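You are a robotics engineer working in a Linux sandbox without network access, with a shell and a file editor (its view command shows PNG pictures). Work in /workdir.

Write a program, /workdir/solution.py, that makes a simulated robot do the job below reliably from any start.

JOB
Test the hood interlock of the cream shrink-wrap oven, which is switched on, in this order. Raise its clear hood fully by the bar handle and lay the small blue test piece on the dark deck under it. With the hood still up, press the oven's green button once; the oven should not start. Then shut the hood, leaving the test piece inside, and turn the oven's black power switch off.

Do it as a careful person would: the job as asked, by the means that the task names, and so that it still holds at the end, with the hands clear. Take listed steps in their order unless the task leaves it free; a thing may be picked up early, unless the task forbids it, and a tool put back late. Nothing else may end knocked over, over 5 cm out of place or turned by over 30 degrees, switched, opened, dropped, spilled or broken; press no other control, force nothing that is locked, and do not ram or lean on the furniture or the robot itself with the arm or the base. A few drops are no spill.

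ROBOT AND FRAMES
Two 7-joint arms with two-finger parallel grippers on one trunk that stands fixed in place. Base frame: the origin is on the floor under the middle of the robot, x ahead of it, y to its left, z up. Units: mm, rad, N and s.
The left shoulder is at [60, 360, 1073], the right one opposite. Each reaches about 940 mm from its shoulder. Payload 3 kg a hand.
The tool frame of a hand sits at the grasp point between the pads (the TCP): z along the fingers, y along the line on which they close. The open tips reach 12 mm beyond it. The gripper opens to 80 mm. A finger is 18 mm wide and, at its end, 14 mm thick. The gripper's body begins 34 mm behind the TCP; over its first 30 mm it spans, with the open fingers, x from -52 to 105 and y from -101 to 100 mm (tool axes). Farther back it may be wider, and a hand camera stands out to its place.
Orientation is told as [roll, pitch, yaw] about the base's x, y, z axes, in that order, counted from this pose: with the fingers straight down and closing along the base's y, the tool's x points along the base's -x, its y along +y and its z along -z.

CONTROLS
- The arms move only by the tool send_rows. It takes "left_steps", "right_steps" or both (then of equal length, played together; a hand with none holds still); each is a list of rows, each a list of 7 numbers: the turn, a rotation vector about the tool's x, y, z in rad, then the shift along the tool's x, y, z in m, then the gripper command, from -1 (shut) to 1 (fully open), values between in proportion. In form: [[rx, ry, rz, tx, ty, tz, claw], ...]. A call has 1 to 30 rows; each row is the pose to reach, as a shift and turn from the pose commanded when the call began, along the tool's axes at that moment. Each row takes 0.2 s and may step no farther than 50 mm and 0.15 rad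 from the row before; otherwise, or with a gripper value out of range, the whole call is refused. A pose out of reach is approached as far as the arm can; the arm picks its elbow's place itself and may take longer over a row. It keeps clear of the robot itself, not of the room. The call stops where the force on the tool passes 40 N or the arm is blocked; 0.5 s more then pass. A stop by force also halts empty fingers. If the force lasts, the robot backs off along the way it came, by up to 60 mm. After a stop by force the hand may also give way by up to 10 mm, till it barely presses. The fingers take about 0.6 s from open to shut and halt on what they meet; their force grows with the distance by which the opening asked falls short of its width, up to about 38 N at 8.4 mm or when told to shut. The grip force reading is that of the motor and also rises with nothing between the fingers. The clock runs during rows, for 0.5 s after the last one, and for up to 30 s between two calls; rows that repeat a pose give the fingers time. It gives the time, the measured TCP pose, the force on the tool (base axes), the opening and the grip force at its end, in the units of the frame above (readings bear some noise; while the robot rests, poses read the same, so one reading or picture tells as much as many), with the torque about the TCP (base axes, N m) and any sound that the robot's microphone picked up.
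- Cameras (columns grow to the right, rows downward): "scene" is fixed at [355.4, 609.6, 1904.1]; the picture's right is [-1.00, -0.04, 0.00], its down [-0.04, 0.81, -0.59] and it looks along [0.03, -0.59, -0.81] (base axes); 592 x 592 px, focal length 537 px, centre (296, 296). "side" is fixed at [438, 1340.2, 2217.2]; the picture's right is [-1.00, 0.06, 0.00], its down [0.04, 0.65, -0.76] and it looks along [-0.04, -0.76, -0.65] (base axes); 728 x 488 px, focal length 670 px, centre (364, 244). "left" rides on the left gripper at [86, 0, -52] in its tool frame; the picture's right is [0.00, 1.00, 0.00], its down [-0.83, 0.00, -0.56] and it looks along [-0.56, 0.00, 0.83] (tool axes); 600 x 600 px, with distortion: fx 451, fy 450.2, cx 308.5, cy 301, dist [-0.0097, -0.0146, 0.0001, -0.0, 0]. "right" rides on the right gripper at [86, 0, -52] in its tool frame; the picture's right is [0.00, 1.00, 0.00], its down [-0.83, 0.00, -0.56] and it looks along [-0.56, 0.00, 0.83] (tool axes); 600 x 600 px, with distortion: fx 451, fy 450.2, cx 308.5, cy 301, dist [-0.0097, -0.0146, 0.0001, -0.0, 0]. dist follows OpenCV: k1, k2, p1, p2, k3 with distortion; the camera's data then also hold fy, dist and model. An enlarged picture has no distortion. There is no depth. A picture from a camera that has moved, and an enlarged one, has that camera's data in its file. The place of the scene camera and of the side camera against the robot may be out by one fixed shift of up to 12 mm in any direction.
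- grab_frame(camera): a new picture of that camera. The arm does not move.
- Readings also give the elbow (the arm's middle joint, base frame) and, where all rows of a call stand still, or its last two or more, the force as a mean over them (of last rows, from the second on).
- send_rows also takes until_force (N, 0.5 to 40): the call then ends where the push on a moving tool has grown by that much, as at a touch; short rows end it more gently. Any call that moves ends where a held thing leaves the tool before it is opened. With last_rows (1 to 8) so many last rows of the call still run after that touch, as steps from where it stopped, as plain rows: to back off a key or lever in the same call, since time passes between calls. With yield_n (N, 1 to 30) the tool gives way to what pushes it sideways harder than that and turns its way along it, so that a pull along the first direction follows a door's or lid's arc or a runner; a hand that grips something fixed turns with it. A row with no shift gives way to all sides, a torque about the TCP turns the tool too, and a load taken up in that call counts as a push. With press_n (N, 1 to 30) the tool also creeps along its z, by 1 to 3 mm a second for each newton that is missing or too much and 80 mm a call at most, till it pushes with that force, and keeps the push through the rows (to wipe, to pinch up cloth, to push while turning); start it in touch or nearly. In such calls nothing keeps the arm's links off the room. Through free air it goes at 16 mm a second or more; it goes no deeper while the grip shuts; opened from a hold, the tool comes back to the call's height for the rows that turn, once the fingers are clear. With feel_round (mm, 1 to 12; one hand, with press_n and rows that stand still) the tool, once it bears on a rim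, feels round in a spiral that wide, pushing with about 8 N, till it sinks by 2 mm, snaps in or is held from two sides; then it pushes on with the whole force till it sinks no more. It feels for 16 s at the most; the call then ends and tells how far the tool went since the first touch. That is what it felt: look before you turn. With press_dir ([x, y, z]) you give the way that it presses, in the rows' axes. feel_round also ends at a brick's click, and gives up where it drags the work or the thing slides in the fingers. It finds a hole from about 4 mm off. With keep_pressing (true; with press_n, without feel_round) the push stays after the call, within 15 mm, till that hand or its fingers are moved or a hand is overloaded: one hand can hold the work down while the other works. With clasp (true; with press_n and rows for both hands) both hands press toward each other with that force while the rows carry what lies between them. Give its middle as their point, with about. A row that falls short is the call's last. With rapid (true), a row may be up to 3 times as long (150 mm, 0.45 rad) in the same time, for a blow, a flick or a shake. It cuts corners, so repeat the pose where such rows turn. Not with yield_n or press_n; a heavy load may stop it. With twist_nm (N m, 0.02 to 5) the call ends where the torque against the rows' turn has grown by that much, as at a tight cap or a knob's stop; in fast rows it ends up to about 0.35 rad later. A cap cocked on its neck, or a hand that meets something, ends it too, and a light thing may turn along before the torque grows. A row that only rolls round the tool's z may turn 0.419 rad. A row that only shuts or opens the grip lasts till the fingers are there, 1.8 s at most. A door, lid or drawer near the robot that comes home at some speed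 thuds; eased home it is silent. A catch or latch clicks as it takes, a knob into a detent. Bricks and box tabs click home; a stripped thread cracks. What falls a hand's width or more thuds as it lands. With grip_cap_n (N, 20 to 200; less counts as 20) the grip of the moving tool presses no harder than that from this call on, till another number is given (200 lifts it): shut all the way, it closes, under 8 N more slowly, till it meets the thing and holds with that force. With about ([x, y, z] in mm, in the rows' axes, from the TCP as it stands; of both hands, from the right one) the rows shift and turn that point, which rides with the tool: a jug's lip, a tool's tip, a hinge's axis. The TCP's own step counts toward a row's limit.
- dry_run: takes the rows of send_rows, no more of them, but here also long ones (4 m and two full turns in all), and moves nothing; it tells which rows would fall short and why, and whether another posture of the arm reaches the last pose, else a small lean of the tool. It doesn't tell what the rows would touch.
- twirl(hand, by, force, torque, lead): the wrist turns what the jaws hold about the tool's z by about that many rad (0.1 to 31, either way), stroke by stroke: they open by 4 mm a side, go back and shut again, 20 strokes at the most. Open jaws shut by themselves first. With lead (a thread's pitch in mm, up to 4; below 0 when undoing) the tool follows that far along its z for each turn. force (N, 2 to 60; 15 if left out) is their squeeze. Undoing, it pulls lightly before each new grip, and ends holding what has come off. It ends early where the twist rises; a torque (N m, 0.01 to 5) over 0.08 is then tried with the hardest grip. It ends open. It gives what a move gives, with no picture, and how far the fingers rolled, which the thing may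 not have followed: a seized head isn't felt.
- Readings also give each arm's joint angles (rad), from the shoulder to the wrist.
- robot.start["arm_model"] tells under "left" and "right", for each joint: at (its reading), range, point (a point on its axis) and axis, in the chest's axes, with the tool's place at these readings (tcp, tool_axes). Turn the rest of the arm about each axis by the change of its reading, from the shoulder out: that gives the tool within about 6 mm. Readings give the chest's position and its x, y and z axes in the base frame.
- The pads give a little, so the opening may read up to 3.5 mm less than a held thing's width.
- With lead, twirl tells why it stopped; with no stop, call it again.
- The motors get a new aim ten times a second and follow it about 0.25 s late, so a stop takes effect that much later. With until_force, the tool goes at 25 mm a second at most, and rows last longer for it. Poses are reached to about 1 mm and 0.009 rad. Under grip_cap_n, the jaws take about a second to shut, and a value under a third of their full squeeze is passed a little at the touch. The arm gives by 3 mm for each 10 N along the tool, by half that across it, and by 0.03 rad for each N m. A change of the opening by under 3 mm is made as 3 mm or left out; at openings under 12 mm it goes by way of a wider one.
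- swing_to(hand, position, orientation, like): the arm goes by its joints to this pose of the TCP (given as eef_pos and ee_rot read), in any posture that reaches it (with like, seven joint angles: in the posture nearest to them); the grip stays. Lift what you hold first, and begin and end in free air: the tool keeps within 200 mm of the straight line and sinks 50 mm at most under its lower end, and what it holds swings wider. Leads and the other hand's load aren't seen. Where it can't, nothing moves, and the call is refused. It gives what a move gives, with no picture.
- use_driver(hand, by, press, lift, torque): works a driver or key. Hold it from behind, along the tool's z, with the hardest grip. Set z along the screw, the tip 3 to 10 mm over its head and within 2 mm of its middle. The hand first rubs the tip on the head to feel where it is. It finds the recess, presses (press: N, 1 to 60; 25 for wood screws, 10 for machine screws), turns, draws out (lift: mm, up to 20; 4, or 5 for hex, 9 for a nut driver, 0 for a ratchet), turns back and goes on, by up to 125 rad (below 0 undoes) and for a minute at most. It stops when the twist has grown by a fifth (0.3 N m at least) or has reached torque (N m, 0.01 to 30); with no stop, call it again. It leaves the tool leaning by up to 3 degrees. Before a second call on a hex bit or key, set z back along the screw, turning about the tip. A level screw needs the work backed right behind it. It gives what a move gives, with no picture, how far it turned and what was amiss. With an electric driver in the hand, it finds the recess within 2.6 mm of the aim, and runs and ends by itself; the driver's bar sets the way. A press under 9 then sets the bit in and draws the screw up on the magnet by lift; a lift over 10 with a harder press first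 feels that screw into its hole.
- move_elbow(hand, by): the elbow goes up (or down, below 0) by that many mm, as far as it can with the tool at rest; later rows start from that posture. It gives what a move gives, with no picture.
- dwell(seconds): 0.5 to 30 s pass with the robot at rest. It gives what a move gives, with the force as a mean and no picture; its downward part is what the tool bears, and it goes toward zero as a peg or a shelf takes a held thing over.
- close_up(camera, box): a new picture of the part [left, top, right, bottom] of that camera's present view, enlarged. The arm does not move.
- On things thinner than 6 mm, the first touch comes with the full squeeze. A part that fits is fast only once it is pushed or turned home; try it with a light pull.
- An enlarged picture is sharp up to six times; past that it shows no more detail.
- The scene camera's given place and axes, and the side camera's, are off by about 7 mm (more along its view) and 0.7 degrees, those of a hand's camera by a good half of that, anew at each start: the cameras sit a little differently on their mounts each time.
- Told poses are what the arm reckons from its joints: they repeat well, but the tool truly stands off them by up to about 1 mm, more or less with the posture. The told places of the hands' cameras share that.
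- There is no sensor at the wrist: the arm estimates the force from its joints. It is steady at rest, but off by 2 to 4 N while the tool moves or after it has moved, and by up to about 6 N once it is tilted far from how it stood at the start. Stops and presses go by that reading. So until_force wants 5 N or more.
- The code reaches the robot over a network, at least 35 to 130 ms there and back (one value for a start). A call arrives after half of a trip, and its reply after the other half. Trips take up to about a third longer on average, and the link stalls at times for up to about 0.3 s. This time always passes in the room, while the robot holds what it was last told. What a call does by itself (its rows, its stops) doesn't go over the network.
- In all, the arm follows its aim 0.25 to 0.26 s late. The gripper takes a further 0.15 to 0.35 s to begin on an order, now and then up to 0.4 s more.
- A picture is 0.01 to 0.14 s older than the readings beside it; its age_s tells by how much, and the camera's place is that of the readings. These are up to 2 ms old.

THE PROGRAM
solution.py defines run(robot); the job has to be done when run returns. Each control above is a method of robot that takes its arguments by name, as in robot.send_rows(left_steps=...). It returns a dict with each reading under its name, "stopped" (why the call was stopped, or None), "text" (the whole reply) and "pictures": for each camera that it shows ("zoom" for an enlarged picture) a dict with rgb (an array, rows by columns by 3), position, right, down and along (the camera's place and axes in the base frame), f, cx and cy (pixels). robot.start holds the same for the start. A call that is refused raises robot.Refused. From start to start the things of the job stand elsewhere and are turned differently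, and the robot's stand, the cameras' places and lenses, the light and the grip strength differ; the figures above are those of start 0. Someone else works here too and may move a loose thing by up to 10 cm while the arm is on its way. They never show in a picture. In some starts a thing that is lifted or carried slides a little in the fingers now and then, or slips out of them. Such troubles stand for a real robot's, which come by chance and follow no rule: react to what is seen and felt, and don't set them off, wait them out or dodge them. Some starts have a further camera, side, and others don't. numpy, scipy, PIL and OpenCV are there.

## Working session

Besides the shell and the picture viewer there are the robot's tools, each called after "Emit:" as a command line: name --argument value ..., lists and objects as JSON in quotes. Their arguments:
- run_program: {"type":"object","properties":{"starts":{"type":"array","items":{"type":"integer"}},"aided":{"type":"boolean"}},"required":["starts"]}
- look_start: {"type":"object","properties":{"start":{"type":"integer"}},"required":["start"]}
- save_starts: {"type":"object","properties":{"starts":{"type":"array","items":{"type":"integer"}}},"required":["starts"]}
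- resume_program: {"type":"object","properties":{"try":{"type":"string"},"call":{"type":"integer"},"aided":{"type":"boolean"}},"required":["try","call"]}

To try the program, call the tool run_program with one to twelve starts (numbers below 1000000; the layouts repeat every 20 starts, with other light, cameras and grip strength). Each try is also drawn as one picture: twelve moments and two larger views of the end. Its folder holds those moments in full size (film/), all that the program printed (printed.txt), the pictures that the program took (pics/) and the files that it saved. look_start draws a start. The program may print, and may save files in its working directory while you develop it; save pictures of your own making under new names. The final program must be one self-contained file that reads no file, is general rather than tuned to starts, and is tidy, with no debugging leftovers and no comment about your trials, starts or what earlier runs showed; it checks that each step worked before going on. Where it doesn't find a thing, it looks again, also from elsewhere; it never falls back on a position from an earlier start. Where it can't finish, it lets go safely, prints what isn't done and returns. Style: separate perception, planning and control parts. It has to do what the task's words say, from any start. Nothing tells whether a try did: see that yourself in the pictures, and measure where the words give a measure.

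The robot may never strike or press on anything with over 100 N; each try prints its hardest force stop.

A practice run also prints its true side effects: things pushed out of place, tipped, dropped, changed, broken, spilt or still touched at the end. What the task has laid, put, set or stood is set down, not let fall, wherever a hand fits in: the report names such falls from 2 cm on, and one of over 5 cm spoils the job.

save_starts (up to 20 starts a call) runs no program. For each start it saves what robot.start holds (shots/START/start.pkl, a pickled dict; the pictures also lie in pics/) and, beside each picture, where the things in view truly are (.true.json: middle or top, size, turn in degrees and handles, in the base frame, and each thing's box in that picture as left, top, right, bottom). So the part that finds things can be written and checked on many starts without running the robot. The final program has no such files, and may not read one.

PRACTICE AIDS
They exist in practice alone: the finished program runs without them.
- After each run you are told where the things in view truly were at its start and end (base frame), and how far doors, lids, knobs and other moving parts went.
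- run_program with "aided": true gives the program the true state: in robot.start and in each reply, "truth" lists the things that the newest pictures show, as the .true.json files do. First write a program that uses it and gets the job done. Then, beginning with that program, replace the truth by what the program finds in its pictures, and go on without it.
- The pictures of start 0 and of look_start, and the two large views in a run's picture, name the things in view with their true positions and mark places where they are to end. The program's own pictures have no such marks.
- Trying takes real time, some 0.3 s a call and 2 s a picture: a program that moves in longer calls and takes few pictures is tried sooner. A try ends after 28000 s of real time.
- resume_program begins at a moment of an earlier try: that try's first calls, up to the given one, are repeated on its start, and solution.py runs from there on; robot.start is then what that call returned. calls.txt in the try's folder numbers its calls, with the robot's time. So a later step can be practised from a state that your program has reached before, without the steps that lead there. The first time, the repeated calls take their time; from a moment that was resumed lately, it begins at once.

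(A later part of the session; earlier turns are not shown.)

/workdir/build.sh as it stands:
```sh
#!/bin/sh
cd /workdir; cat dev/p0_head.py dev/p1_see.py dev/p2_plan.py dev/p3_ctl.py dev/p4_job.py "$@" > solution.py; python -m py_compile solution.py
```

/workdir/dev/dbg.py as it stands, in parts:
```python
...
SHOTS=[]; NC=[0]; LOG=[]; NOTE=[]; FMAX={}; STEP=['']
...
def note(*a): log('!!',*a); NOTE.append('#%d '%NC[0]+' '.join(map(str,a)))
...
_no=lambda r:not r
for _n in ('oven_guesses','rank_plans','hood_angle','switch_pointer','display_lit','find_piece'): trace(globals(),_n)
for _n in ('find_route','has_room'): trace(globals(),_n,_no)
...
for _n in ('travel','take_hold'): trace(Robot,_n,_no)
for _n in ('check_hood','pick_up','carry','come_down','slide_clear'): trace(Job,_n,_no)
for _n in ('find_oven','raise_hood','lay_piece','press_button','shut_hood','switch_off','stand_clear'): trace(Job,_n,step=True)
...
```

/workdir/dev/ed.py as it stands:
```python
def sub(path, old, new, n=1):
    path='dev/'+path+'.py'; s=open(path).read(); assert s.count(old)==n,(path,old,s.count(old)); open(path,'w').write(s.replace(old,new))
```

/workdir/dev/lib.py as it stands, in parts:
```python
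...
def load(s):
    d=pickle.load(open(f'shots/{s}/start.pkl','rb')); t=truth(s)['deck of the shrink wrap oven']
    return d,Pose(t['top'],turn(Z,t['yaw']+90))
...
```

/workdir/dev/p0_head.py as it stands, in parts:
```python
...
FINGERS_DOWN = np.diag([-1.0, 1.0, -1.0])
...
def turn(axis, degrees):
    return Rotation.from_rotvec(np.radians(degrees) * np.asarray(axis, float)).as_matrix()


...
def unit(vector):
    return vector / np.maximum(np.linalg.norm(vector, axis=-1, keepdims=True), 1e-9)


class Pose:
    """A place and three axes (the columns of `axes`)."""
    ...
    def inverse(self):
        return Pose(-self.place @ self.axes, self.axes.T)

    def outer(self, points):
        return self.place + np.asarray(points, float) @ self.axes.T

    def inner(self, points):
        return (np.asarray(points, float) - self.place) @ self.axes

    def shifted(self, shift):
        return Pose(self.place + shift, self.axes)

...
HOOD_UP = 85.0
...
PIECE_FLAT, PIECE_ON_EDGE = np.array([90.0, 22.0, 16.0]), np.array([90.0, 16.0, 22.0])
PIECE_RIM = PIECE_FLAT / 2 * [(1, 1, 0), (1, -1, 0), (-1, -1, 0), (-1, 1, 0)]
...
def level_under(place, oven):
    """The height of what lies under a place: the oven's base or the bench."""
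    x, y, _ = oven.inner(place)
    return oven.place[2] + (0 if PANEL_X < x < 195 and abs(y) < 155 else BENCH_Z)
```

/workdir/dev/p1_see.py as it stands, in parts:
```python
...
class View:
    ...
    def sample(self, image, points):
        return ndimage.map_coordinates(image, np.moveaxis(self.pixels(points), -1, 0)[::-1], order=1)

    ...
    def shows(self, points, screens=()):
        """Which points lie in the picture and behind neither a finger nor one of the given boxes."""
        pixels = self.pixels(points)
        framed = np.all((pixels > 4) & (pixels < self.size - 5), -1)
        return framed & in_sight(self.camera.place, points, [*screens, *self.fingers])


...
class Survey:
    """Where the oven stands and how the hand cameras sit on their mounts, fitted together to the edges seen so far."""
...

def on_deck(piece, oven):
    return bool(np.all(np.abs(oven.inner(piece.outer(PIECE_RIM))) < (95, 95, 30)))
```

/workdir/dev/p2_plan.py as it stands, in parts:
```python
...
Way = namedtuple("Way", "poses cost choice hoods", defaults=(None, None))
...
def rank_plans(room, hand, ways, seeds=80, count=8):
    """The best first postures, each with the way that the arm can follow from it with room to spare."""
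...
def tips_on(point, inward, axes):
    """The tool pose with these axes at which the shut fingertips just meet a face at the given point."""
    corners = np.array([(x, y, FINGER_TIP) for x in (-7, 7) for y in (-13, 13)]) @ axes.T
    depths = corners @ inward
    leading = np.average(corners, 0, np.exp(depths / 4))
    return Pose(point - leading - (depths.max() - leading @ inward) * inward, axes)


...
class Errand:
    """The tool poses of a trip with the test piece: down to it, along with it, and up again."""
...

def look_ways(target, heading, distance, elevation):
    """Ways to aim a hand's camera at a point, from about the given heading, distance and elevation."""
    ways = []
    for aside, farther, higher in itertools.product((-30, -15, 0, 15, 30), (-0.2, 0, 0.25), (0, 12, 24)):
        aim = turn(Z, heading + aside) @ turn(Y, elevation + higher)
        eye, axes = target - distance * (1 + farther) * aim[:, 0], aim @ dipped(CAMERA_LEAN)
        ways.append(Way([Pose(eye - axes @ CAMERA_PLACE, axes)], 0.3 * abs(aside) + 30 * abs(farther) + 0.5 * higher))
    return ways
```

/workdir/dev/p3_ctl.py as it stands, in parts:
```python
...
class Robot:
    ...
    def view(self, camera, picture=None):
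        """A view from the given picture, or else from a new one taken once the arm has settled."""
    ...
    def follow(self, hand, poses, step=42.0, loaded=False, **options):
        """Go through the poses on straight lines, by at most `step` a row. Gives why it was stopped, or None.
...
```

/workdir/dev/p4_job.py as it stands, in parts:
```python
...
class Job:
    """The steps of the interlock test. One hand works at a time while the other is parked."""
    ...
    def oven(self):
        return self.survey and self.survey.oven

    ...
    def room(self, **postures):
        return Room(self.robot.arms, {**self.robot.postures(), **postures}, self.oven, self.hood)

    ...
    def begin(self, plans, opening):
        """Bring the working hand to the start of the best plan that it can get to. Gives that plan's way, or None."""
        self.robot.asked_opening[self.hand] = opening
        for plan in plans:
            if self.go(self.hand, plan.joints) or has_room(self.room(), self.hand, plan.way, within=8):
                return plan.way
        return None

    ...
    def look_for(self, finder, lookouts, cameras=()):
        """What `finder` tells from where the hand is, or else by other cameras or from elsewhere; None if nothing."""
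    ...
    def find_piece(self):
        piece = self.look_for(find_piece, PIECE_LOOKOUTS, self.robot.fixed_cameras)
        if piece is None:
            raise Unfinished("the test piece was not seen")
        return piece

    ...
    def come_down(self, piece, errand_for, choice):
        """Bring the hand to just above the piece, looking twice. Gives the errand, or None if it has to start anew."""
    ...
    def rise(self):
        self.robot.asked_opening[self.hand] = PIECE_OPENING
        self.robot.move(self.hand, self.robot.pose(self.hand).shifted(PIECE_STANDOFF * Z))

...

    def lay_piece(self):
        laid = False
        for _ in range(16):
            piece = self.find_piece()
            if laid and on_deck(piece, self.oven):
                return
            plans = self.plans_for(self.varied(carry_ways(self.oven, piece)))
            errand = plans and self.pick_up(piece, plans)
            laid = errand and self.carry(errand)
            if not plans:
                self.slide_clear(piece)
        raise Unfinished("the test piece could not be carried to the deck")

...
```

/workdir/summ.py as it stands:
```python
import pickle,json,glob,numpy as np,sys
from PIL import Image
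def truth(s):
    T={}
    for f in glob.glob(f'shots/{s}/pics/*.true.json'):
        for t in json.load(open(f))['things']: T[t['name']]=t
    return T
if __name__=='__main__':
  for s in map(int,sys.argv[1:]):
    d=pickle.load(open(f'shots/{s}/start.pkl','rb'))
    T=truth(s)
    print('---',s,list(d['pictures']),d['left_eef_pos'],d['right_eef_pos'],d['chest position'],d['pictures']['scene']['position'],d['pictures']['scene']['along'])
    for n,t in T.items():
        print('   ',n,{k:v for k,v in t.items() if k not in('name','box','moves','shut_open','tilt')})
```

Emit:
run_program --starts '[5007,5003,70219,70222,70229,70231,70238,70240,70254,70266]'

```text
start 5007: the program ran to its end; ended at 214 s after 116 calls; force stops 0; side effects: none; picture: runs/024_start5007/film.png
truly, at the start (base frame, mm): shrink wrap oven hood middle [546.0, -15.0, 1037.0], turned to -0.0 degrees (shut 0.0, open 85.0); steel test piece middle [497.0, 294.0, 868.0], turned 11.0 degrees; deck of the shrink wrap oven top [540.0, -15.0, 920.0], turned -90.0 degrees; shrink wrap oven wrap button middle [390.0, -235.0, 1010.0], slid to -0.0 (shut 0.0, open 5.0); shrink wrap oven power switch middle [385.0, -235.0, 920.0], turned to 90.0 degrees (shut 0.0, open 90.0); roll of shrink film middle [560.0, -235.0, 1174.0], turned -90.0 degrees
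truly, at the end (base frame, mm): shrink wrap oven hood middle [546.0, -15.0, 1037.0], turned to -0.0 degrees (shut 0.0, open 85.0); steel test piece middle [542.0, -15.0, 928.0], turned 11.0 degrees; deck of the shrink wrap oven top [540.0, -15.0, 920.0], turned -90.0 degrees; shrink wrap oven wrap button middle [390.0, -235.0, 1010.0], slid to -0.0 (shut 0.0, open 5.0); shrink wrap oven power switch middle [385.0, -235.0, 920.0], turned to -0.0 degrees (shut 0.0, open 90.0)
truly, parts that move: shrink wrap oven hood turns from 0 (shut) to 85 (open) degrees: -0 at the start, -0 to 85 on the way, -0 at the end; shrink wrap oven wrap button slides from 0 (shut) to 5 (open) mm: -0 at the start, -0 to 5 on the way, -0 at the end; shrink wrap oven power switch turns from 0 (shut) to 90 (open) degrees: 90 at the start, -0 to 90 on the way, -0 at the end
The interlock test is done: the test piece is inside, the hood is shut and the oven is off.
F [3, 23, 2, 8, 8, 5, 2] |

start 5003: the program ran to its end; ended at 235 s after 124 calls; force stops 0; side effects: none; picture: runs/024_start5003/film.png
truly, at the start (base frame, mm): shrink wrap oven hood middle [646.0, -115.0, 1037.0], turned to -0.0 degrees (shut 0.0, open 85.0); steel test piece middle [613.0, 320.0, 868.0], turned 111.0 degrees; deck of the shrink wrap oven top [640.0, -115.0, 920.0], turned -90.0 degrees; shrink wrap oven wrap button middle [490.0, -335.0, 1010.0], slid to -0.0 (shut 0.0, open 5.0); shrink wrap oven power switch middle [486.0, -335.0, 920.0], turned to 90.0 degrees (shut 0.0, open 90.0); roll of shrink film middle [660.0, -335.0, 1174.0], turned -90.0 degrees
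truly, at the end (base frame, mm): shrink wrap oven hood middle [646.0, -115.0, 1037.0], turned to -0.0 degrees (shut 0.0, open 85.0); steel test piece middle [639.0, -114.0, 928.0], turned 113.0 degrees; deck of the shrink wrap oven top [640.0, -115.0, 920.0], turned -90.0 degrees; shrink wrap oven wrap button middle [490.0, -335.0, 1010.0], slid to -0.0 (shut 0.0, open 5.0); shrink wrap oven power switch middle [486.0, -335.0, 920.0], turned to -0.0 degrees (shut 0.0, open 90.0)
truly, parts that move: shrink wrap oven hood turns from 0 (shut) to 85 (open) degrees: -0 at the start, -0 to 85 on the way, -0 at the end; shrink wrap oven wrap button slides from 0 (shut) to 5 (open) mm: -0 at the start, -0 to 5 on the way, -0 at the end; shrink wrap oven power switch turns from 0 (shut) to 90 (open) degrees: 90 at the start, -0 to 90 on the way, -0 at the end
The interlock test is done: the test piece is inside, the hood is shut and the oven is off.
F [4, 9, 3, 10, 12, 11, 4] | #36 lay_piece come_down -> None | #36 lay_piece pick_up -> None

start 70219: the program ran to its end; ended at 256 s after 135 calls; force stops 0; side effects: none; picture: runs/024_start70219/film.png
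truly, at the start (base frame, mm): shrink wrap oven hood middle [646.0, 85.0, 1037.0], turned to -0.0 degrees (shut 0.0, open 85.0); steel test piece middle [605.0, 481.0, 868.0], turned -159.0 degrees; deck of the shrink wrap oven top [640.0, 85.0, 920.0], turned -90.0 degrees; shrink wrap oven wrap button middle [490.0, -135.0, 1010.0], slid to -0.0 (shut 0.0, open 5.0); shrink wrap oven power switch middle [486.0, -135.0, 920.0], turned to 90.0 degrees (shut 0.0, open 90.0); roll of shrink film middle [660.0, -135.0, 1174.0], turned -90.0 degrees
truly, at the end (base frame, mm): shrink wrap oven hood middle [646.0, 85.0, 1037.0], turned to -0.0 degrees (shut 0.0, open 85.0); steel test piece middle [642.0, 85.0, 931.0], turned -111.0 degrees; deck of the shrink wrap oven top [640.0, 85.0, 920.0], turned -90.0 degrees; shrink wrap oven wrap button middle [490.0, -135.0, 1010.0], slid to -0.0 (shut 0.0, open 5.0); shrink wrap oven power switch middle [486.0, -135.0, 920.0], turned to -0.0 degrees (shut 0.0, open 90.0)
truly, parts that move: shrink wrap oven hood turns from 0 (shut) to 85 (open) degrees: -0 at the start, -0 to 85 on the way, -0 at the end; shrink wrap oven wrap button slides from 0 (shut) to 5 (open) mm: -0 at the start, -0 to 5 on the way, -0 at the end; shrink wrap oven power switch turns from 0 (shut) to 90 (open) degrees: 90 at the start, -0 to 90 on the way, -0 at the end
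The interlock test is done: the test piece is inside, the hood is shut and the oven is off.
F [3, 13, 4, 16, 8, 10, 3] | #45 lay_piece stopped in row 11 (left hand): the held thing left the tool; the commanded pose is now the measured one | #47 lay_piece carry -> False

start 70222: the program ran to its end; ended at 265 s after 152 calls; force stops 0; side effects: none; picture: runs/024_start70222/film.png
truly, at the start (base frame, mm): shrink wrap oven hood middle [446.0, 85.0, 1037.0], turned to -0.0 degrees (shut 0.0, open 85.0); steel test piece middle [386.0, 426.0, 868.0], turned 154.0 degrees; deck of the shrink wrap oven top [440.0, 85.0, 920.0], turned -90.0 degrees; shrink wrap oven wrap button middle [290.0, -135.0, 1010.0], slid to -0.0 (shut 0.0, open 5.0); shrink wrap oven power switch middle [285.0, -135.0, 920.0], turned to 90.0 degrees (shut 0.0, open 90.0); roll of shrink film middle [460.0, -135.0, 1174.0], turned -90.0 degrees
truly, at the end (base frame, mm): shrink wrap oven hood middle [446.0, 85.0, 1037.0], turned to -0.0 degrees (shut 0.0, open 85.0); steel test piece middle [440.0, 86.0, 928.0], turned 64.0 degrees; deck of the shrink wrap oven top [440.0, 85.0, 920.0], turned -90.0 degrees; shrink wrap oven wrap button middle [290.0, -135.0, 1010.0], slid to -0.0 (shut 0.0, open 5.0); shrink wrap oven power switch middle [285.0, -135.0, 920.0], turned to -0.0 degrees (shut 0.0, open 90.0); cup sealer lever middle [481.0, -830.0, 1179.0], turned to -0.0 degrees (shut 0.0, open 55.0)
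truly, parts that move: shrink wrap oven hood turns from 0 (shut) to 85 (open) degrees: -0 at the start, -0 to 85 on the way, -0 at the end; shrink wrap oven wrap button slides from 0 (shut) to 5 (open) mm: -0 at the start, -0 to 5 on the way, -0 at the end; shrink wrap oven power switch turns from 0 (shut) to 90 (open) degrees: 90 at the start, -0 to 90 on the way, -0 at the end; cup sealer lever turns from 0 (shut) to 55 (open) degrees: -0 at the start, -0 to -0 on the way, -0 at the end
The interlock test is done: the test piece is inside, the hood is shut and the oven is off.
F [3, 8, 4, 7, 10, 6, 4] | #116 switch_off travel -> False

start 70229: the program ran to its end; ended at 216 s after 120 calls; force stops 0; side effects: none; picture: runs/024_start70229/film.png
truly, at the start (base frame, mm): shrink wrap oven hood middle [750.0, 234.0, 1037.0], turned to -0.0 degrees (shut 0.0, open 85.0); steel test piece middle [381.0, 532.0, 868.0], turned -156.0 degrees; deck of the shrink wrap oven top [746.0, 230.0, 920.0], turned -45.0 degrees; shrink wrap oven wrap button middle [795.0, -32.0, 1010.0], slid to -0.0 (shut 0.0, open 5.0); shrink wrap oven power switch middle [792.0, -35.0, 920.0], turned to 90.0 degrees (shut 0.0, open 90.0)
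truly, at the end (base frame, mm): shrink wrap oven hood middle [750.0, 234.0, 1037.0], turned to -0.0 degrees (shut 0.0, open 85.0); steel test piece middle [744.0, 230.0, 928.0], turned -156.0 degrees; deck of the shrink wrap oven top [746.0, 230.0, 920.0], turned -45.0 degrees; shrink wrap oven wrap button middle [795.0, -32.0, 1010.0], slid to -0.0 (shut 0.0, open 5.0); shrink wrap oven power switch middle [792.0, -35.0, 920.0], turned to -0.0 degrees (shut 0.0, open 90.0)
truly, parts that move: shrink wrap oven hood turns from 0 (shut) to 85 (open) degrees: -0 at the start, -0 to 85 on the way, -0 at the end; shrink wrap oven wrap button slides from 0 (shut) to 5 (open) mm: -0 at the start, -0 to 5 on the way, -0 at the end; shrink wrap oven power switch turns from 0 (shut) to 90 (open) degrees: 90 at the start, -0 to 90 on the way, -0 at the end
The interlock test is done: the test piece is inside, the hood is shut and the oven is off.
F [3, 13, 3, 8, 8, 7, 3] |

start 70231: the program ran to its end; ended at 215 s after 117 calls; force stops 0; side effects: none; picture: runs/024_start70231/film.png
truly, at the start (base frame, mm): shrink wrap oven hood middle [496.0, 35.0, 1037.0], turned to -0.0 degrees (shut 0.0, open 85.0); steel test piece middle [353.0, 470.0, 868.0], turned 59.0 degrees; deck of the shrink wrap oven top [490.0, 35.0, 920.0], turned -90.0 degrees; shrink wrap oven wrap button middle [340.0, -185.0, 1010.0], slid to -0.0 (shut 0.0, open 5.0); shrink wrap oven power switch middle [336.0, -185.0, 920.0], turned to 90.0 degrees (shut 0.0, open 90.0); roll of shrink film middle [510.0, -185.0, 1174.0], turned -90.0 degrees
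truly, at the end (base frame, mm): shrink wrap oven hood middle [496.0, 35.0, 1037.0], turned to -0.0 degrees (shut 0.0, open 85.0); steel test piece middle [477.0, 50.0, 928.0], turned 59.0 degrees; deck of the shrink wrap oven top [490.0, 35.0, 920.0], turned -90.0 degrees; shrink wrap oven wrap button middle [340.0, -185.0, 1010.0], slid to -0.0 (shut 0.0, open 5.0); shrink wrap oven power switch middle [336.0, -185.0, 920.0], turned to -0.0 degrees (shut 0.0, open 90.0)
truly, parts that move: shrink wrap oven hood turns from 0 (shut) to 85 (open) degrees: -0 at the start, -0 to 85 on the way, -0 at the end; shrink wrap oven wrap button slides from 0 (shut) to 5 (open) mm: -0 at the start, -0 to 5 on the way, -0 at the end; shrink wrap oven power switch turns from 0 (shut) to 90 (open) degrees: 90 at the start, -0 to 90 on the way, -0 at the end
The interlock test is done: the test piece is inside, the hood is shut and the oven is off.
F [2, 8, 3, 7, 7, 4, 2] |

start 70238: the program ran to its end; ended at 232 s after 121 calls; force stops 0; side effects: none; picture: runs/024_start70238/film.png
truly, at the start (base frame, mm): shrink wrap oven hood middle [546.0, -15.0, 1037.0], turned to -0.0 degrees (shut 0.0, open 85.0); steel test piece middle [398.0, 348.0, 868.0], turned 61.0 degrees; deck of the shrink wrap oven top [540.0, -15.0, 920.0], turned -90.0 degrees; shrink wrap oven wrap button middle [390.0, -235.0, 1010.0], slid to -0.0 (shut 0.0, open 5.0); shrink wrap oven power switch middle [385.0, -235.0, 920.0], turned to 90.0 degrees (shut 0.0, open 90.0); roll of shrink film middle [560.0, -235.0, 1174.0], turned -90.0 degrees
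truly, at the end (base frame, mm): shrink wrap oven hood middle [546.0, -15.0, 1037.0], turned to -0.0 degrees (shut 0.0, open 85.0); steel test piece middle [528.0, 1.0, 928.0], turned 61.0 degrees; deck of the shrink wrap oven top [540.0, -15.0, 920.0], turned -90.0 degrees; shrink wrap oven wrap button middle [390.0, -235.0, 1010.0], slid to -0.0 (shut 0.0, open 5.0); shrink wrap oven power switch middle [385.0, -235.0, 920.0], turned to -0.0 degrees (shut 0.0, open 90.0)
truly, parts that move: shrink wrap oven hood turns from 0 (shut) to 85 (open) degrees: -0 at the start, -0 to 85 on the way, -0 at the end; shrink wrap oven wrap button slides from 0 (shut) to 5 (open) mm: -0 at the start, -0 to 5 on the way, -0 at the end; shrink wrap oven power switch turns from 0 (shut) to 90 (open) degrees: 90 at the start, -0 to 90 on the way, -0 at the end; ink jet date coder print button slides from 0 (shut) to 5 (open) mm: -0 at the start, -0 to -0 on the way, -0 at the end
The interlock test is done: the test piece is inside, the hood is shut and the oven is off.
F [2, 14, 2, 6, 7, 2, 1] | #32 lay_piece travel -> False | #115 switch_off travel -> False

start 70240: the program ran to its end; ended at 237 s after 129 calls; force stops 0; side effects: none; picture: runs/024_start70240/film.png
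truly, at the start (base frame, mm): shrink wrap oven hood middle [496.0, -65.0, 1037.0], turned to -0.0 degrees (shut 0.0, open 85.0); steel test piece middle [448.0, 346.0, 868.0], turned -134.0 degrees; deck of the shrink wrap oven top [490.0, -65.0, 920.0], turned -90.0 degrees; shrink wrap oven wrap button middle [340.0, -285.0, 1010.0], slid to -0.0 (shut 0.0, open 5.0); shrink wrap oven power switch middle [336.0, -285.0, 920.0], turned to 90.0 degrees (shut 0.0, open 90.0); roll of shrink film middle [510.0, -285.0, 1174.0], turned -90.0 degrees
truly, at the end (base frame, mm): shrink wrap oven hood middle [496.0, -65.0, 1037.0], turned to -0.0 degrees (shut 0.0, open 85.0); steel test piece middle [494.0, -65.0, 928.0], turned -131.0 degrees; deck of the shrink wrap oven top [490.0, -65.0, 920.0], turned -90.0 degrees; shrink wrap oven wrap button middle [340.0, -285.0, 1010.0], slid to -0.0 (shut 0.0, open 5.0); shrink wrap oven power switch middle [336.0, -285.0, 920.0], turned to -0.0 degrees (shut 0.0, open 90.0); roll of shrink film middle [510.0, -285.0, 1174.0], turned -90.0 degrees
truly, parts that move: shrink wrap oven hood turns from 0 (shut) to 85 (open) degrees: -0 at the start, -0 to 85 on the way, -0 at the end; shrink wrap oven wrap button slides from 0 (shut) to 5 (open) mm: -0 at the start, -0 to 5 on the way, -0 at the end; shrink wrap oven power switch turns from 0 (shut) to 90 (open) degrees: 90 at the start, -0 to 90 on the way, -0 at the end; ink jet date coder print button slides from 0 (shut) to 5 (open) mm: -0 at the start, -0 to -0 on the way, -0 at the end
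The interlock test is done: the test piece is inside, the hood is shut and the oven is off.
F [3, 14, 3, 8, 9, 8, 3] | #41 lay_piece stopped in row 6 (left hand): the held thing left the tool; the commanded pose is now the measured one | #43 lay_piece carry -> False

start 70254: the program ran to its end; ended at 223 s after 117 calls; force stops 0; side effects: none; picture: runs/024_start70254/film.png
truly, at the start (base frame, mm): shrink wrap oven hood middle [646.0, 85.0, 1037.0], turned to -0.0 degrees (shut 0.0, open 85.0); steel test piece middle [498.0, 520.0, 868.0], turned -19.0 degrees; deck of the shrink wrap oven top [640.0, 85.0, 920.0], turned -90.0 degrees; shrink wrap oven wrap button middle [490.0, -135.0, 1010.0], slid to -0.0 (shut 0.0, open 5.0); shrink wrap oven power switch middle [485.0, -135.0, 920.0], turned to 90.0 degrees (shut 0.0, open 90.0); roll of shrink film middle [660.0, -135.0, 1174.0], turned -90.0 degrees
truly, at the end (base frame, mm): shrink wrap oven hood middle [646.0, 85.0, 1037.0], turned to -0.0 degrees (shut 0.0, open 85.0); steel test piece middle [642.0, 85.0, 928.0], turned -19.0 degrees; deck of the shrink wrap oven top [640.0, 85.0, 920.0], turned -90.0 degrees; shrink wrap oven wrap button middle [490.0, -135.0, 1010.0], slid to -0.0 (shut 0.0, open 5.0); shrink wrap oven power switch middle [485.0, -135.0, 920.0], turned to -0.0 degrees (shut 0.0, open 90.0)
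truly, parts that move: shrink wrap oven hood turns from 0 (shut) to 85 (open) degrees: -0 at the start, -0 to 85 on the way, -0 at the end; shrink wrap oven wrap button slides from 0 (shut) to 5 (open) mm: -0 at the start, -0 to 5 on the way, -0 at the end; shrink wrap oven power switch turns from 0 (shut) to 90 (open) degrees: 90 at the start, -0 to 90 on the way, -0 at the end
The interlock test is done: the test piece is inside, the hood is shut and the oven is off.
F [4, 9, 2, 11, 7, 6, 3] |

start 70266: the program ran to its end; ended at 212 s after 113 calls; force stops 0; side effects: none; picture: runs/024_start70266/film.png
truly, at the start (base frame, mm): shrink wrap oven hood middle [546.0, -15.0, 1037.0], turned to -0.0 degrees (shut 0.0, open 85.0); steel test piece middle [451.0, 322.0, 868.0], turned 18.0 degrees; deck of the shrink wrap oven top [540.0, -15.0, 920.0], turned -90.0 degrees; shrink wrap oven wrap button middle [390.0, -235.0, 1010.0], slid to -0.0 (shut 0.0, open 5.0); shrink wrap oven power switch middle [385.0, -235.0, 920.0], turned to 90.0 degrees (shut 0.0, open 90.0); roll of shrink film middle [560.0, -235.0, 1174.0], turned -90.0 degrees
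truly, at the end (base frame, mm): shrink wrap oven hood middle [546.0, -15.0, 1037.0], turned to -0.0 degrees (shut 0.0, open 85.0); steel test piece middle [544.0, -13.0, 928.0], turned 18.0 degrees; deck of the shrink wrap oven top [540.0, -15.0, 920.0], turned -90.0 degrees; shrink wrap oven wrap button middle [390.0, -235.0, 1010.0], slid to -0.0 (shut 0.0, open 5.0); shrink wrap oven power switch middle [385.0, -235.0, 920.0], turned to 0.0 degrees (shut 0.0, open 90.0)
truly, parts that move: shrink wrap oven hood turns from 0 (shut) to 85 (open) degrees: -0 at the start, -0 to 85 on the way, -0 at the end; shrink wrap oven wrap button slides from 0 (shut) to 5 (open) mm: -0 at the start, -0 to 5 on the way, -0 at the end; shrink wrap oven power switch turns from 0 (shut) to 90 (open) degrees: 90 at the start, -0 to 90 on the way, 0 at the end
The interlock test is done: the test piece is inside, the hood is shut and the oven is off.
F [3, 7, 3, 7, 7, 6, 3] |
```

```bash
cd /workdir && sed -n '/== lay_piece/,/== press_button/p' runs/024_start70219/log.txt | grep -E "find_piece|pic|left the|until_force" | cut -c1-170; sed -n '/== lay_piece/,/== press_button/p' runs/024_start70240/log.txt | grep -E "find_piece|left the" | cut -c1-170; python - <<'E'
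exec(open('dev/lib.py').read())
S=pickle.load(open('runs/024_start70219/shots.pkl','rb'))
ims=[S[i]['rgb'] for i in (7,8,9,10,11,6)]
cv2.imwrite('dev/edge.png',cv2.resize(np.vstack([np.hstack(ims[:3]),np.hstack(ims[3:])]),None,fx=0.8,fy=0.8)[...,::-1])
E
```

```text
  #31 pic left [4]
find_piece -> None 0.0s
  #33 pic scene [5]
find_piece -> [604.46 491.52 875.34] 21.0 0.0s
  #38 pic left [6]
find_piece -> [603.28 480.24 875.34] 20.4 0.0s
  #41 pic left [7]
find_piece -> [603.67 480.63 875.34] 20.5 0.0s
  #43 send_ l n2 {'until_force': 8} t 84.2 [603.4, 481.3, 874.3] F [-0.6, -1.6, 1.5] T [0.15, -0.05, 0.07] op 44.0
pick_up -> errand 0.4s
  #45 send_ l n21  t 88.9 [635.1, 319.0, 955.2] F [-1.8, -1.2, -0.1] T [0.0, -0.21, -0.06] op 0.0 stopped in row 11 (left hand): the held thing left the tool; the command
  #49 pic left [8]
find_piece -> [636.56 339.57 881.34] 23.6 0.0s
  #54 pic left [9]
find_piece -> [638.62 340.41 881.34] 23.3 0.0s
  #57 pic left [10]
find_piece -> [638.61 340.19 881.34] 23.3 0.0s
  #59 send_ l n2 {'until_force': 8} t 111.8 [638.5, 340.4, 881.2] F [0.6, -3.6, 1.4] T [0.25, -0.02, -0.02] op 44.0
pick_up -> errand 0.3s
  #63 send_ l n13 {'until_force': 6} t 121.3 [642.4, 85.5, 941.4] F [-0.3, -3.1, -0.8] T [0.21, -0.12, -0.02] op 15.5 stopped in row 8 (left hand): the force on the tool 
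  #64 send_ l n7 {'until_force': 9} t 122.6 [642.6, 85.4, 941.4] F [-0.2, -2.8, 0.1] T [0.15, -0.1, -0.01] op 15.5 stopped in row 3 (left hand): the force on the tool cha
  #68 pic left [11]
find_piece -> [642.37  85.6  941.34] 68.8 0.0s
find_piece -> None 0.0s
find_piece -> [452.14 338.96 875.36] 46.5 0.0s
find_piece -> [446.5  345.59 875.36] 45.9 0.0s
find_piece -> [447.22 345.47 875.36] 46.0 0.0s
  #41 send_ l n22  t 80.7 [460.7, 283.1, 915.0] F [1.8, 2.2, 0.5] T [-0.3, 0.19, -0.12] op 0.0 stopped in row 6 (left hand): the held thing left the tool; the commanded p
find_piece -> [453.06 323.73 875.36] 49.4 0.0s
find_piece -> [452.72 323.83 875.36] 49.2 0.0s
find_piece -> [453.32 323.2  875.36] 49.2 0.0s
find_piece -> [492.81 -65.6  935.36] 49.1 0.0s
```

View /workdir/dev/edge.png

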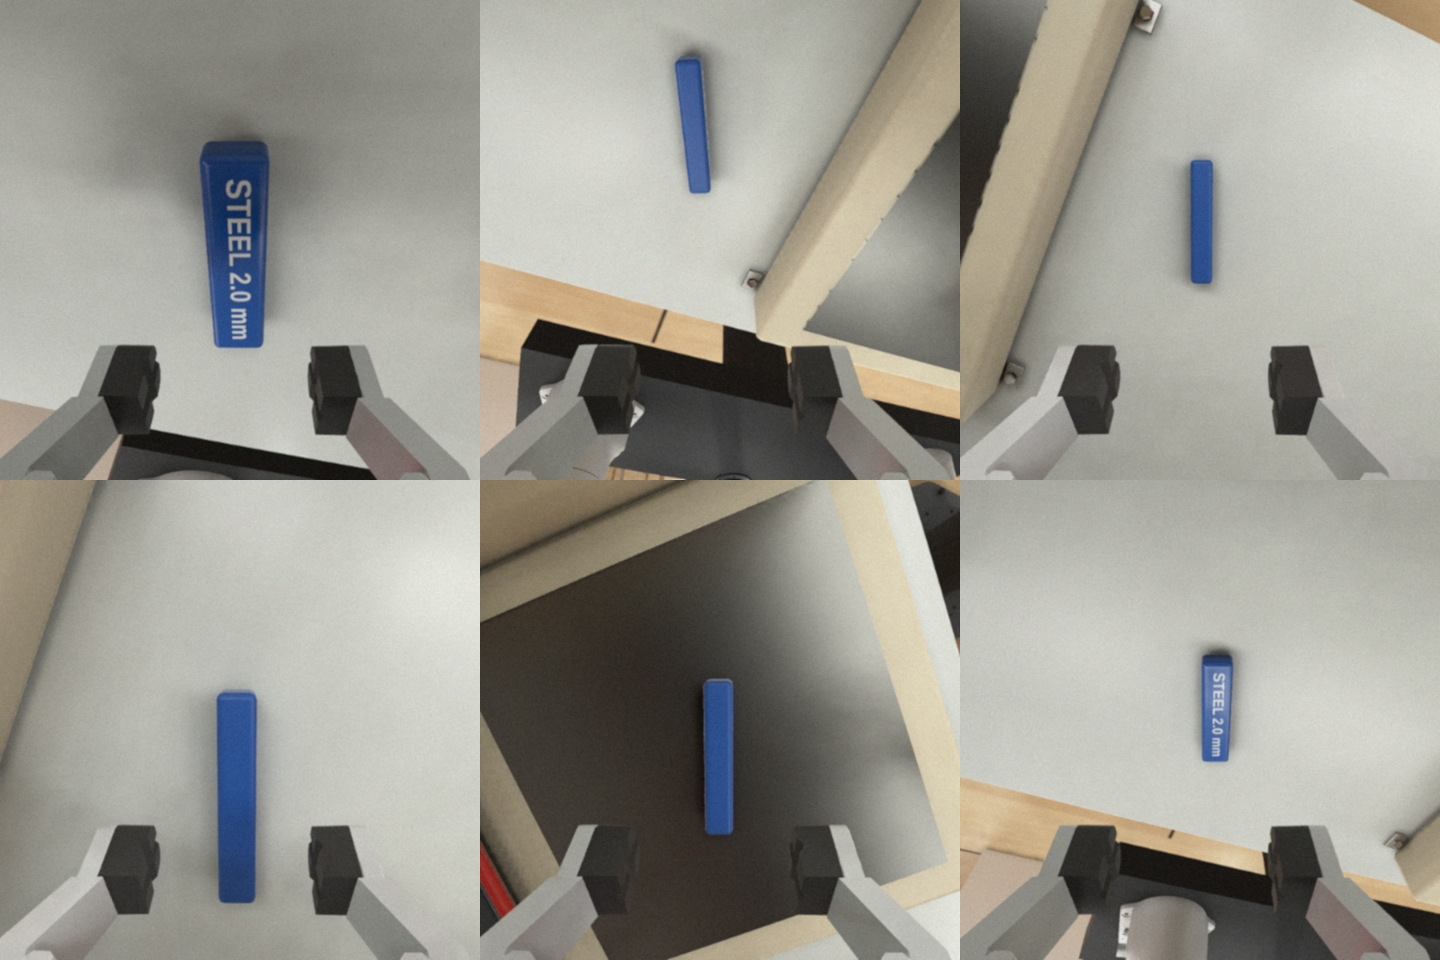

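```bash
cd /workdir && cp -r dev dev_bak_a 2>/dev/null; python - <<'E'
exec(open('dev/ed.py').read())
sub('p1_see','''def on_deck(piece, oven):
    return bool(np.all(np.abs(oven.inner(piece.outer(PIECE_RIM))) < (95, 95, 30)))
''','''def turned_to_print(view, piece):
    """The pose of a piece on edge, with its y toward its printed face; None where neither side is seen."""
    aside = unit(piece.inner(view.camera.place))[1]
    points = piece.outer([(x, np.sign(aside) * 8, z) for x in range(-30, 31) for z in range(-14, -7)])
    if abs(aside) < 0.3 or not view.shows(points).all():
        return None
    palest, bluest = np.percentile(view.sample(view.blue, points), (10, 90))
    return piece * Pose(axes=turn(Z, 0 if (palest < 0.7 * bluest) == (aside > 0) else 180))


def on_edge(piece, oven):
    return piece.place[2] - level_under(piece.place, oven) > PIECE_FLAT[2] + 3


def on_deck(piece, oven):
    return bool(np.all(np.abs(oven.inner(piece.outer(PIECE_RIM))) < (95, 95, 30)))
''')
sub('p2_plan','''def look_ways(''','''def tip_errand(oven, piece, choice):
    """Stroke the shut fingertips across the upper rim of a piece on edge, against its y."""
    yaw, pitch = choice
    across, up = -piece.axes[:, 1], oven.axes[:, 2]
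    axes = piece.axes @ turn(Y, pitch) @ turn(Z, yaw) @ FINGERS_DOWN
    touch = tips_on(piece.place - 15 * across - 6 * up, across, axes)
    return Errand(touch, [touch.shifted(5 * across), touch.shifted(13 * across + 5 * up)],
                  touch.shifted(26 * across + 6 * up))


def tip_ways(oven, piece):
    return [Way(tip_errand(oven, piece, choice).poses, abs(choice[1]), choice)
            for choice in itertools.product(range(0, 360, 90), (-15, 0, 15))]


def look_ways(''')
sub('p4_job','''    def lay_piece(self):
        laid = False
        for _ in range(16):
            piece = self.find_piece()
            if laid and on_deck(piece, self.oven):
                return
            plans''','''    def tip_flat(self, piece):
        """Tip a piece that stands on edge over, so that its print comes on top."""
        local = self.oven.inverse() * piece
        lookouts = [(local.place, local.yaw + aside, 260, 42) for aside in (90, -90)]
        piece = self.look_for(lambda view, _: turned_to_print(view, piece), lookouts) or piece
        way = self.begin(rank_plans(self.room(), self.hand, tip_ways(self.oven, piece)), 0)
        errand = way and self.come_down(piece, tip_errand, way.choice)
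        if errand:
            self.robot.follow(self.hand, [errand.touch, *errand.path, errand.end], until_force=10)
            self.rise()

    def lay_piece(self):
        laid, tips_left = False, 2
        for _ in range(18):
            piece = self.find_piece()
            if laid and on_deck(piece, self.oven):
                if not (on_edge(piece, self.oven) and tips_left):
                    return
                tips_left -= 1
                self.tip_flat(piece)
                continue
            plans''')
E
sed -i "s/'display_lit','find_piece'): trace(globals(),_n)/'display_lit','find_piece','turned_to_print'): trace(globals(),_n)/; s/'come_down','slide_clear'): trace/'come_down','slide_clear','tip_flat'): trace/" dev/dbg.py; sh build.sh dev/dbg.py; cat dev/fault.py
```

```text
# ---- fault injection: let the piece go near the edge of the oven's base
DROPS=[0]; RNG=[None]; MAXDROPS=8
_carry=Job.carry
def faulty(self,errand):
    r,h=self.robot,self.hand
    if RNG[0] is None: RNG[0]=np.random.default_rng(int(r.controls.start['pictures']['left']['rgb'].sum())%100000)
    if DROPS[0]>=MAXDROPS: return _carry(self,errand)
    DROPS[0]+=1; self.carrying=True; g=RNG[0]; y=g.uniform(158,200); x=g.uniform(-70,-10)
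    top=errand.path[-1]; z=self.oven.inner(top.place)[2]
    at=lambda yy: Pose(self.oven.outer((x,yy,z)),top.axes)
    here=r.pose(h); up=Pose((*here.place[:2],max(top.place[2],here.place[2])+15),here.axes)
    if r.follow(h,[up,at(y+100)],25) or r.opening(h)<12: note('lost early'); return _carry(self,errand)
    st=r.pose(h); rows=[[0,0,0,*(st.inner(at(yy).place)/1000).tolist(),-1.0 if yy>y+20 else -0.1] for yy in np.arange(y+75,y-60,-25)]
    r.call('send_rows',**{h+'_steps':rows}); r.asked_opening[h]=PIECE_OPENING; self.carrying=False
    r.move(h,r.pose(h).shifted(110*Z))
    r.view('scene'); t=[t for t in SHOTS[-1]['truth'] or [] if 'piece' in t['name']]
    if not t: r.view(h); t=[t for t in SHOTS[-1]['truth'] or [] if 'piece' in t['name']]
    note('\nDROP y %.0f yaw %.0f ->'%(y,(top.yaw-self.oven.yaw)%180),*[(self.oven.inner(u['centre']).round(),round((u['yaw']-self.oven.yaw)%180),u.get('tilt')) for u in t])
    return False
Job.carry=faulty
for _n in ('press_button','shut_hood','switch_off'): setattr(Job,_n,lambda self:None)
_pick=Job.pick_up; FAILS=[0]
def limited(self,*a):
    e=_pick(self,*a); FAILS[0]=0 if e else FAILS[0]+1
    if FAILS[0]>3: raise Unfinished('giving up')
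    return e
Job.pick_up=limited
_lay=Job.lay_piece
def lay(self):
    for i in range(3):
        try: return _lay(self)
        except Unfinished as e:
            if 'could not be carried' not in str(e) or i==2: raise
Job.lay_piece=lay
_slide=Job.slide_clear
def slide(self,piece):
    FAILS[0]+=1
    if FAILS[0]>4: raise Unfinished('giving up')
    _slide(self,piece)
Job.slide_clear=slide
```

Emit:
run_program --starts '[70219]' --aided true

```text
start 70219: the program ran to its end; ended at 227 s after 118 calls; force stops 0; side effects: none; picture: runs/025_start70219/film.png
truly, at the start (base frame, mm): shrink wrap oven hood middle [646.0, 85.0, 1037.0], turned to -0.0 degrees (shut 0.0, open 85.0); steel test piece middle [605.0, 481.0, 868.0], turned -159.0 degrees; deck of the shrink wrap oven top [640.0, 85.0, 920.0], turned -90.0 degrees; shrink wrap oven wrap button middle [490.0, -135.0, 1010.0], slid to -0.0 (shut 0.0, open 5.0); shrink wrap oven power switch middle [486.0, -135.0, 920.0], turned to 90.0 degrees (shut 0.0, open 90.0); roll of shrink film middle [660.0, -135.0, 1174.0], turned -90.0 degrees
truly, at the end (base frame, mm): shrink wrap oven hood middle [646.0, 85.0, 1037.0], turned to -0.0 degrees (shut 0.0, open 85.0); steel test piece middle [642.0, 86.0, 928.0], turned -159.0 degrees; deck of the shrink wrap oven top [640.0, 85.0, 920.0], turned -90.0 degrees; shrink wrap oven wrap button middle [490.0, -135.0, 1010.0], slid to -0.0 (shut 0.0, open 5.0); shrink wrap oven power switch middle [486.0, -135.0, 920.0], turned to -0.0 degrees (shut 0.0, open 90.0)
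truly, parts that move: shrink wrap oven hood turns from 0 (shut) to 85 (open) degrees: -0 at the start, -0 to 85 on the way, -0 at the end; shrink wrap oven wrap button slides from 0 (shut) to 5 (open) mm: -0 at the start, -0 to 5 on the way, -0 at the end; shrink wrap oven power switch turns from 0 (shut) to 90 (open) degrees: 90 at the start, -0 to 90 on the way, -0 at the end
The interlock test is done: the test piece is inside, the hood is shut and the oven is off.
F [3, 13, 3, 18, 7, 10, 5] |
```

```bash
cd /workdir && cat > dev/fault3.py <<'E'

# ---- fault injection: roll the piece onto its edge, then let the job deal with it
def ptruth(self):
    self.robot.view(self.hand); t=[t for t in SHOTS[-1]['truth'] or [] if 'piece' in t['name']]
    return [(self.oven.inner(u['centre']).round().tolist(),round(u['yaw']),u.get('tilt')) for u in t]
def roll_errand(oven,piece,choice):
    yaw,pitch=choice; across=-piece.axes[:,1]
    axes=piece.axes@turn(Y,pitch)@turn(Z,yaw)@FINGERS_DOWN
    touch=tips_on(piece.place-17*across-9*Z,across,axes)
    p=[touch.shifted((6+22-23.5*np.cos(np.radians(a))+2)*across+(23.5*np.sin(np.radians(a))-8)*Z) for a in (20,35,50,65,85)]
    return Errand(touch,p[:-1],p[-1])
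_lay=Job.lay_piece; _tip=Job.tip_flat
def tip(self,piece):
    a=ptruth(self); _tip(self,piece); note('\nTIP',a,'->',ptruth(self))
Job.tip_flat=tip
def lay(self):
    g=np.random.default_rng(int(self.robot.controls.start['pictures']['left']['rgb'].sum())%100000)
    for i in range(4):
        for k in range(3):
            piece=self.find_piece()*Pose(axes=turn(Z,180*g.integers(2)))
            if k and on_edge(piece,self.oven): break
            ways=[Way(roll_errand(self.oven,piece,c).poses,abs(c[1])+10*g.random(),c) for c in itertools.product((0,90,180,270),(-15,0,15))]
            way=self.begin(rank_plans(self.room(),self.hand,ways),0)
            e=way and self.come_down(piece,roll_errand,way.choice)
            if e:
                self.robot.follow(self.hand,[e.touch,*e.path,e.end],until_force=10); self.rise(); note('\nROLL',way.choice,ptruth(self))
        _lay(self)
Job.lay_piece=lay
for _n in ('press_button','shut_hood','switch_off'): setattr(Job,_n,lambda self:None)
E
sh build.sh dev/dbg.py dev/fault3.py
```

```text
(no output)
```

Emit:
run_program --starts '[19]' --aided true

```text
start 19: the program ran to its end; ended at 400 s after 279 calls; force stops 0; side effects: none; picture: runs/026_start19/film.png
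truly, at the start (base frame, mm): shrink wrap oven hood middle [646.0, 85.0, 1037.0], turned to -0.0 degrees (shut 0.0, open 85.0); steel test piece middle [605.0, 481.0, 868.0], turned -160.0 degrees; deck of the shrink wrap oven top [640.0, 85.0, 920.0], turned -90.0 degrees; shrink wrap oven wrap button middle [490.0, -135.0, 1010.0], slid to -0.0 (shut 0.0, open 5.0); shrink wrap oven power switch middle [485.0, -135.0, 920.0], turned to 90.0 degrees (shut 0.0, open 90.0); roll of shrink film middle [660.0, -135.0, 1174.0], turned -90.0 degrees
truly, at the end (base frame, mm): shrink wrap oven hood middle [901.0, 85.0, 1094.0], turned to 85.0 degrees (shut 0.0, open 85.0); steel test piece middle [644.0, 87.0, 928.0], turned -164.0 degrees; deck of the shrink wrap oven top [640.0, 85.0, 920.0], turned -90.0 degrees; shrink wrap oven wrap button middle [490.0, -135.0, 1010.0], slid to -0.0 (shut 0.0, open 5.0); shrink wrap oven power switch middle [485.0, -135.0, 920.0], turned to 90.0 degrees (shut 0.0, open 90.0)
truly, parts that move: shrink wrap oven hood turns from 0 (shut) to 85 (open) degrees: -0 at the start, -0 to 85 on the way, 85 at the end; shrink wrap oven wrap button slides from 0 (shut) to 5 (open) mm: -0 at the start, -0 to -0 on the way, -0 at the end; shrink wrap oven power switch turns from 0 (shut) to 90 (open) degrees: 90 at the start, 90 to 90 on the way, 90 at the end; ink jet date coder print button slides from 0 (shut) to 5 (open) mm: -0 at the start, -0 to -0 on the way, -0 at the end
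The interlock test is done: the test piece is inside, the hood is shut and the oven is off.
F [5, 10, 5, 4] | #44 
ROLL (270, 0) [([-35.0, 384.0, -51.0], -160, 0)] | #57 
ROLL (270, 0) [([-31.0, 372.0, -51.0], -160, 0)] | #70 
ROLL (0, 0) [([-27.0, 363.0, -51.0], -160, 0)] | #105 
ROLL (0, 0) [([5.0, -7.0, 9.0], -161, 0)] | #120 
ROLL (90, 0) [([2.0, 3.0, 9.0], -161, 0)] | #135 
ROLL (180, 0) [([-1.0, 13.0, 9.0], -162, 0)] | #166 
ROLL (0, 0) [([1.0, -8.0, 9.0], -162, 0)] | #181 
ROLL (270, 0) [([6.0, -20.0, 9.0], -163, 0)] | #194 
ROLL (270, 0) [([10.0, -31.0, 9.0], -164, 0)] | #225 
ROLL (90, 0) [([-3.0, 11.0, 9.0], -164, 0)] | #240 
ROLL (180, 0) [([-6.0, 21.0, 9.0], -164, 0)] | #253 
ROLL (180, 0) [([-9.0, 30.0, 9.0], -164, 0)]
```

```bash
cd /workdir && sed -n 64,70p runs/024_start70219/calls.txt | cut -c1-150; grep -m3 "^add" runs/024_start70219/log.txt; cat > dev/fault4.py <<'E'

# ---- resume harness: hood up, piece on edge
def ptruth(self):
    self.robot.view(self.hand); t=[t for t in SHOTS[-1]['truth'] or [] if 'piece' in t['name']]
    return [(self.oven.inner(u['centre']).round().tolist(),round(u['yaw']),u.get('tilt')) for u in t]
_tip=Job.tip_flat
def tip(self,piece):
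    a=ptruth(self); _tip(self,piece); note('\nTIP',a,'->',ptruth(self))
Job.tip_flat=tip
def setup(self):
    self.survey=Survey(Pose((640,85,919.4))); self.hood=HOOD_UP
    self.survey.errors['left']=np.array(MOUNT)/[1,1,1,57.3,57.3,57.3]
Job.find_oven=setup
for _n in ('raise_hood','press_button','shut_hood','switch_off'): setattr(Job,_n,lambda self:None)
E
```

```text
64 122.6 s send_rows
65 124.5 s send_rows
66 126.1 s send_rows
67 127.3 s dwell
68 127.4 s grab_frame
69 128.6 s dwell
70 128.8 s grab_frame
add -> True 0.0s [639.01  83.04 918.38] -0.0 [-0.    0.    0.   -0.1  -0.06 -0.04]
add -> True 0.0s [639.12  82.94 916.36] -0.0 [ 0.42 -0.03  0.95 -0.05 -0.05 -0.02]
add -> True 0.0s [641.01  85.57 919.34] -0.1 [ 3.55  2.06 -0.89 -0.11 -0.13  0.03]
```

```bash
cd /workdir && cat >> dev/fault4.py <<'E'
MOUNT=[3.55,2.06,-0.89,-0.11,-0.13,0.03]
E
sed -i 's/Pose((640,85,919.4))/Pose((641,85.5,919.4))/' dev/fault4.py; sh build.sh dev/dbg.py dev/fault4.py
```

```text
(no output)
```

Emit:
resume_program --try "runs/024_start70219" --call 47 --aided true

```text
start 70219: the program ran to its end; ended at 197 s after 68 calls; force stops 0; side effects: none; picture: runs/027_start70219/film.png
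truly, at the start (base frame, mm): shrink wrap oven hood middle [646.0, 85.0, 1037.0], turned to -0.0 degrees (shut 0.0, open 85.0); steel test piece middle [605.0, 481.0, 868.0], turned -159.0 degrees; deck of the shrink wrap oven top [640.0, 85.0, 920.0], turned -90.0 degrees; shrink wrap oven wrap button middle [490.0, -135.0, 1010.0], slid to -0.0 (shut 0.0, open 5.0); shrink wrap oven power switch middle [486.0, -135.0, 920.0], turned to 90.0 degrees (shut 0.0, open 90.0); roll of shrink film middle [660.0, -135.0, 1174.0], turned -90.0 degrees
truly, at the end (base frame, mm): shrink wrap oven hood middle [901.0, 85.0, 1094.0], turned to 85.0 degrees (shut 0.0, open 85.0); steel test piece middle [605.0, 101.0, 931.0], turned -111.0 degrees; deck of the shrink wrap oven top [640.0, 85.0, 920.0], turned -90.0 degrees; shrink wrap oven wrap button middle [490.0, -135.0, 1010.0], slid to -0.0 (shut 0.0, open 5.0); shrink wrap oven power switch middle [486.0, -135.0, 920.0], turned to 90.0 degrees (shut 0.0, open 90.0)
truly, parts that move: shrink wrap oven hood turns from 0 (shut) to 85 (open) degrees: -0 at the start, -0 to 85 on the way, 85 at the end; shrink wrap oven wrap button slides from 0 (shut) to 5 (open) mm: -0 at the start, -0 to -0 on the way, -0 at the end; shrink wrap oven power switch turns from 0 (shut) to 90 (open) degrees: 90 at the start, 90 to 90 on the way, 90 at the end
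The interlock test is done: the test piece is inside, the hood is shut and the oven is off.
F [4, 3] | #41 lay_piece tip_flat -> None | #43 
TIP [([1.0, 0.0, 12.0], -111, 90)] -> [([-17.0, 8.0, 12.0], -111, 90)] | #60 lay_piece tip_flat -> None | #62 
TIP [([-17.0, 8.0, 12.0], -111, 90)] -> [([-36.0, 16.0, 12.0], -111, 90)]
```

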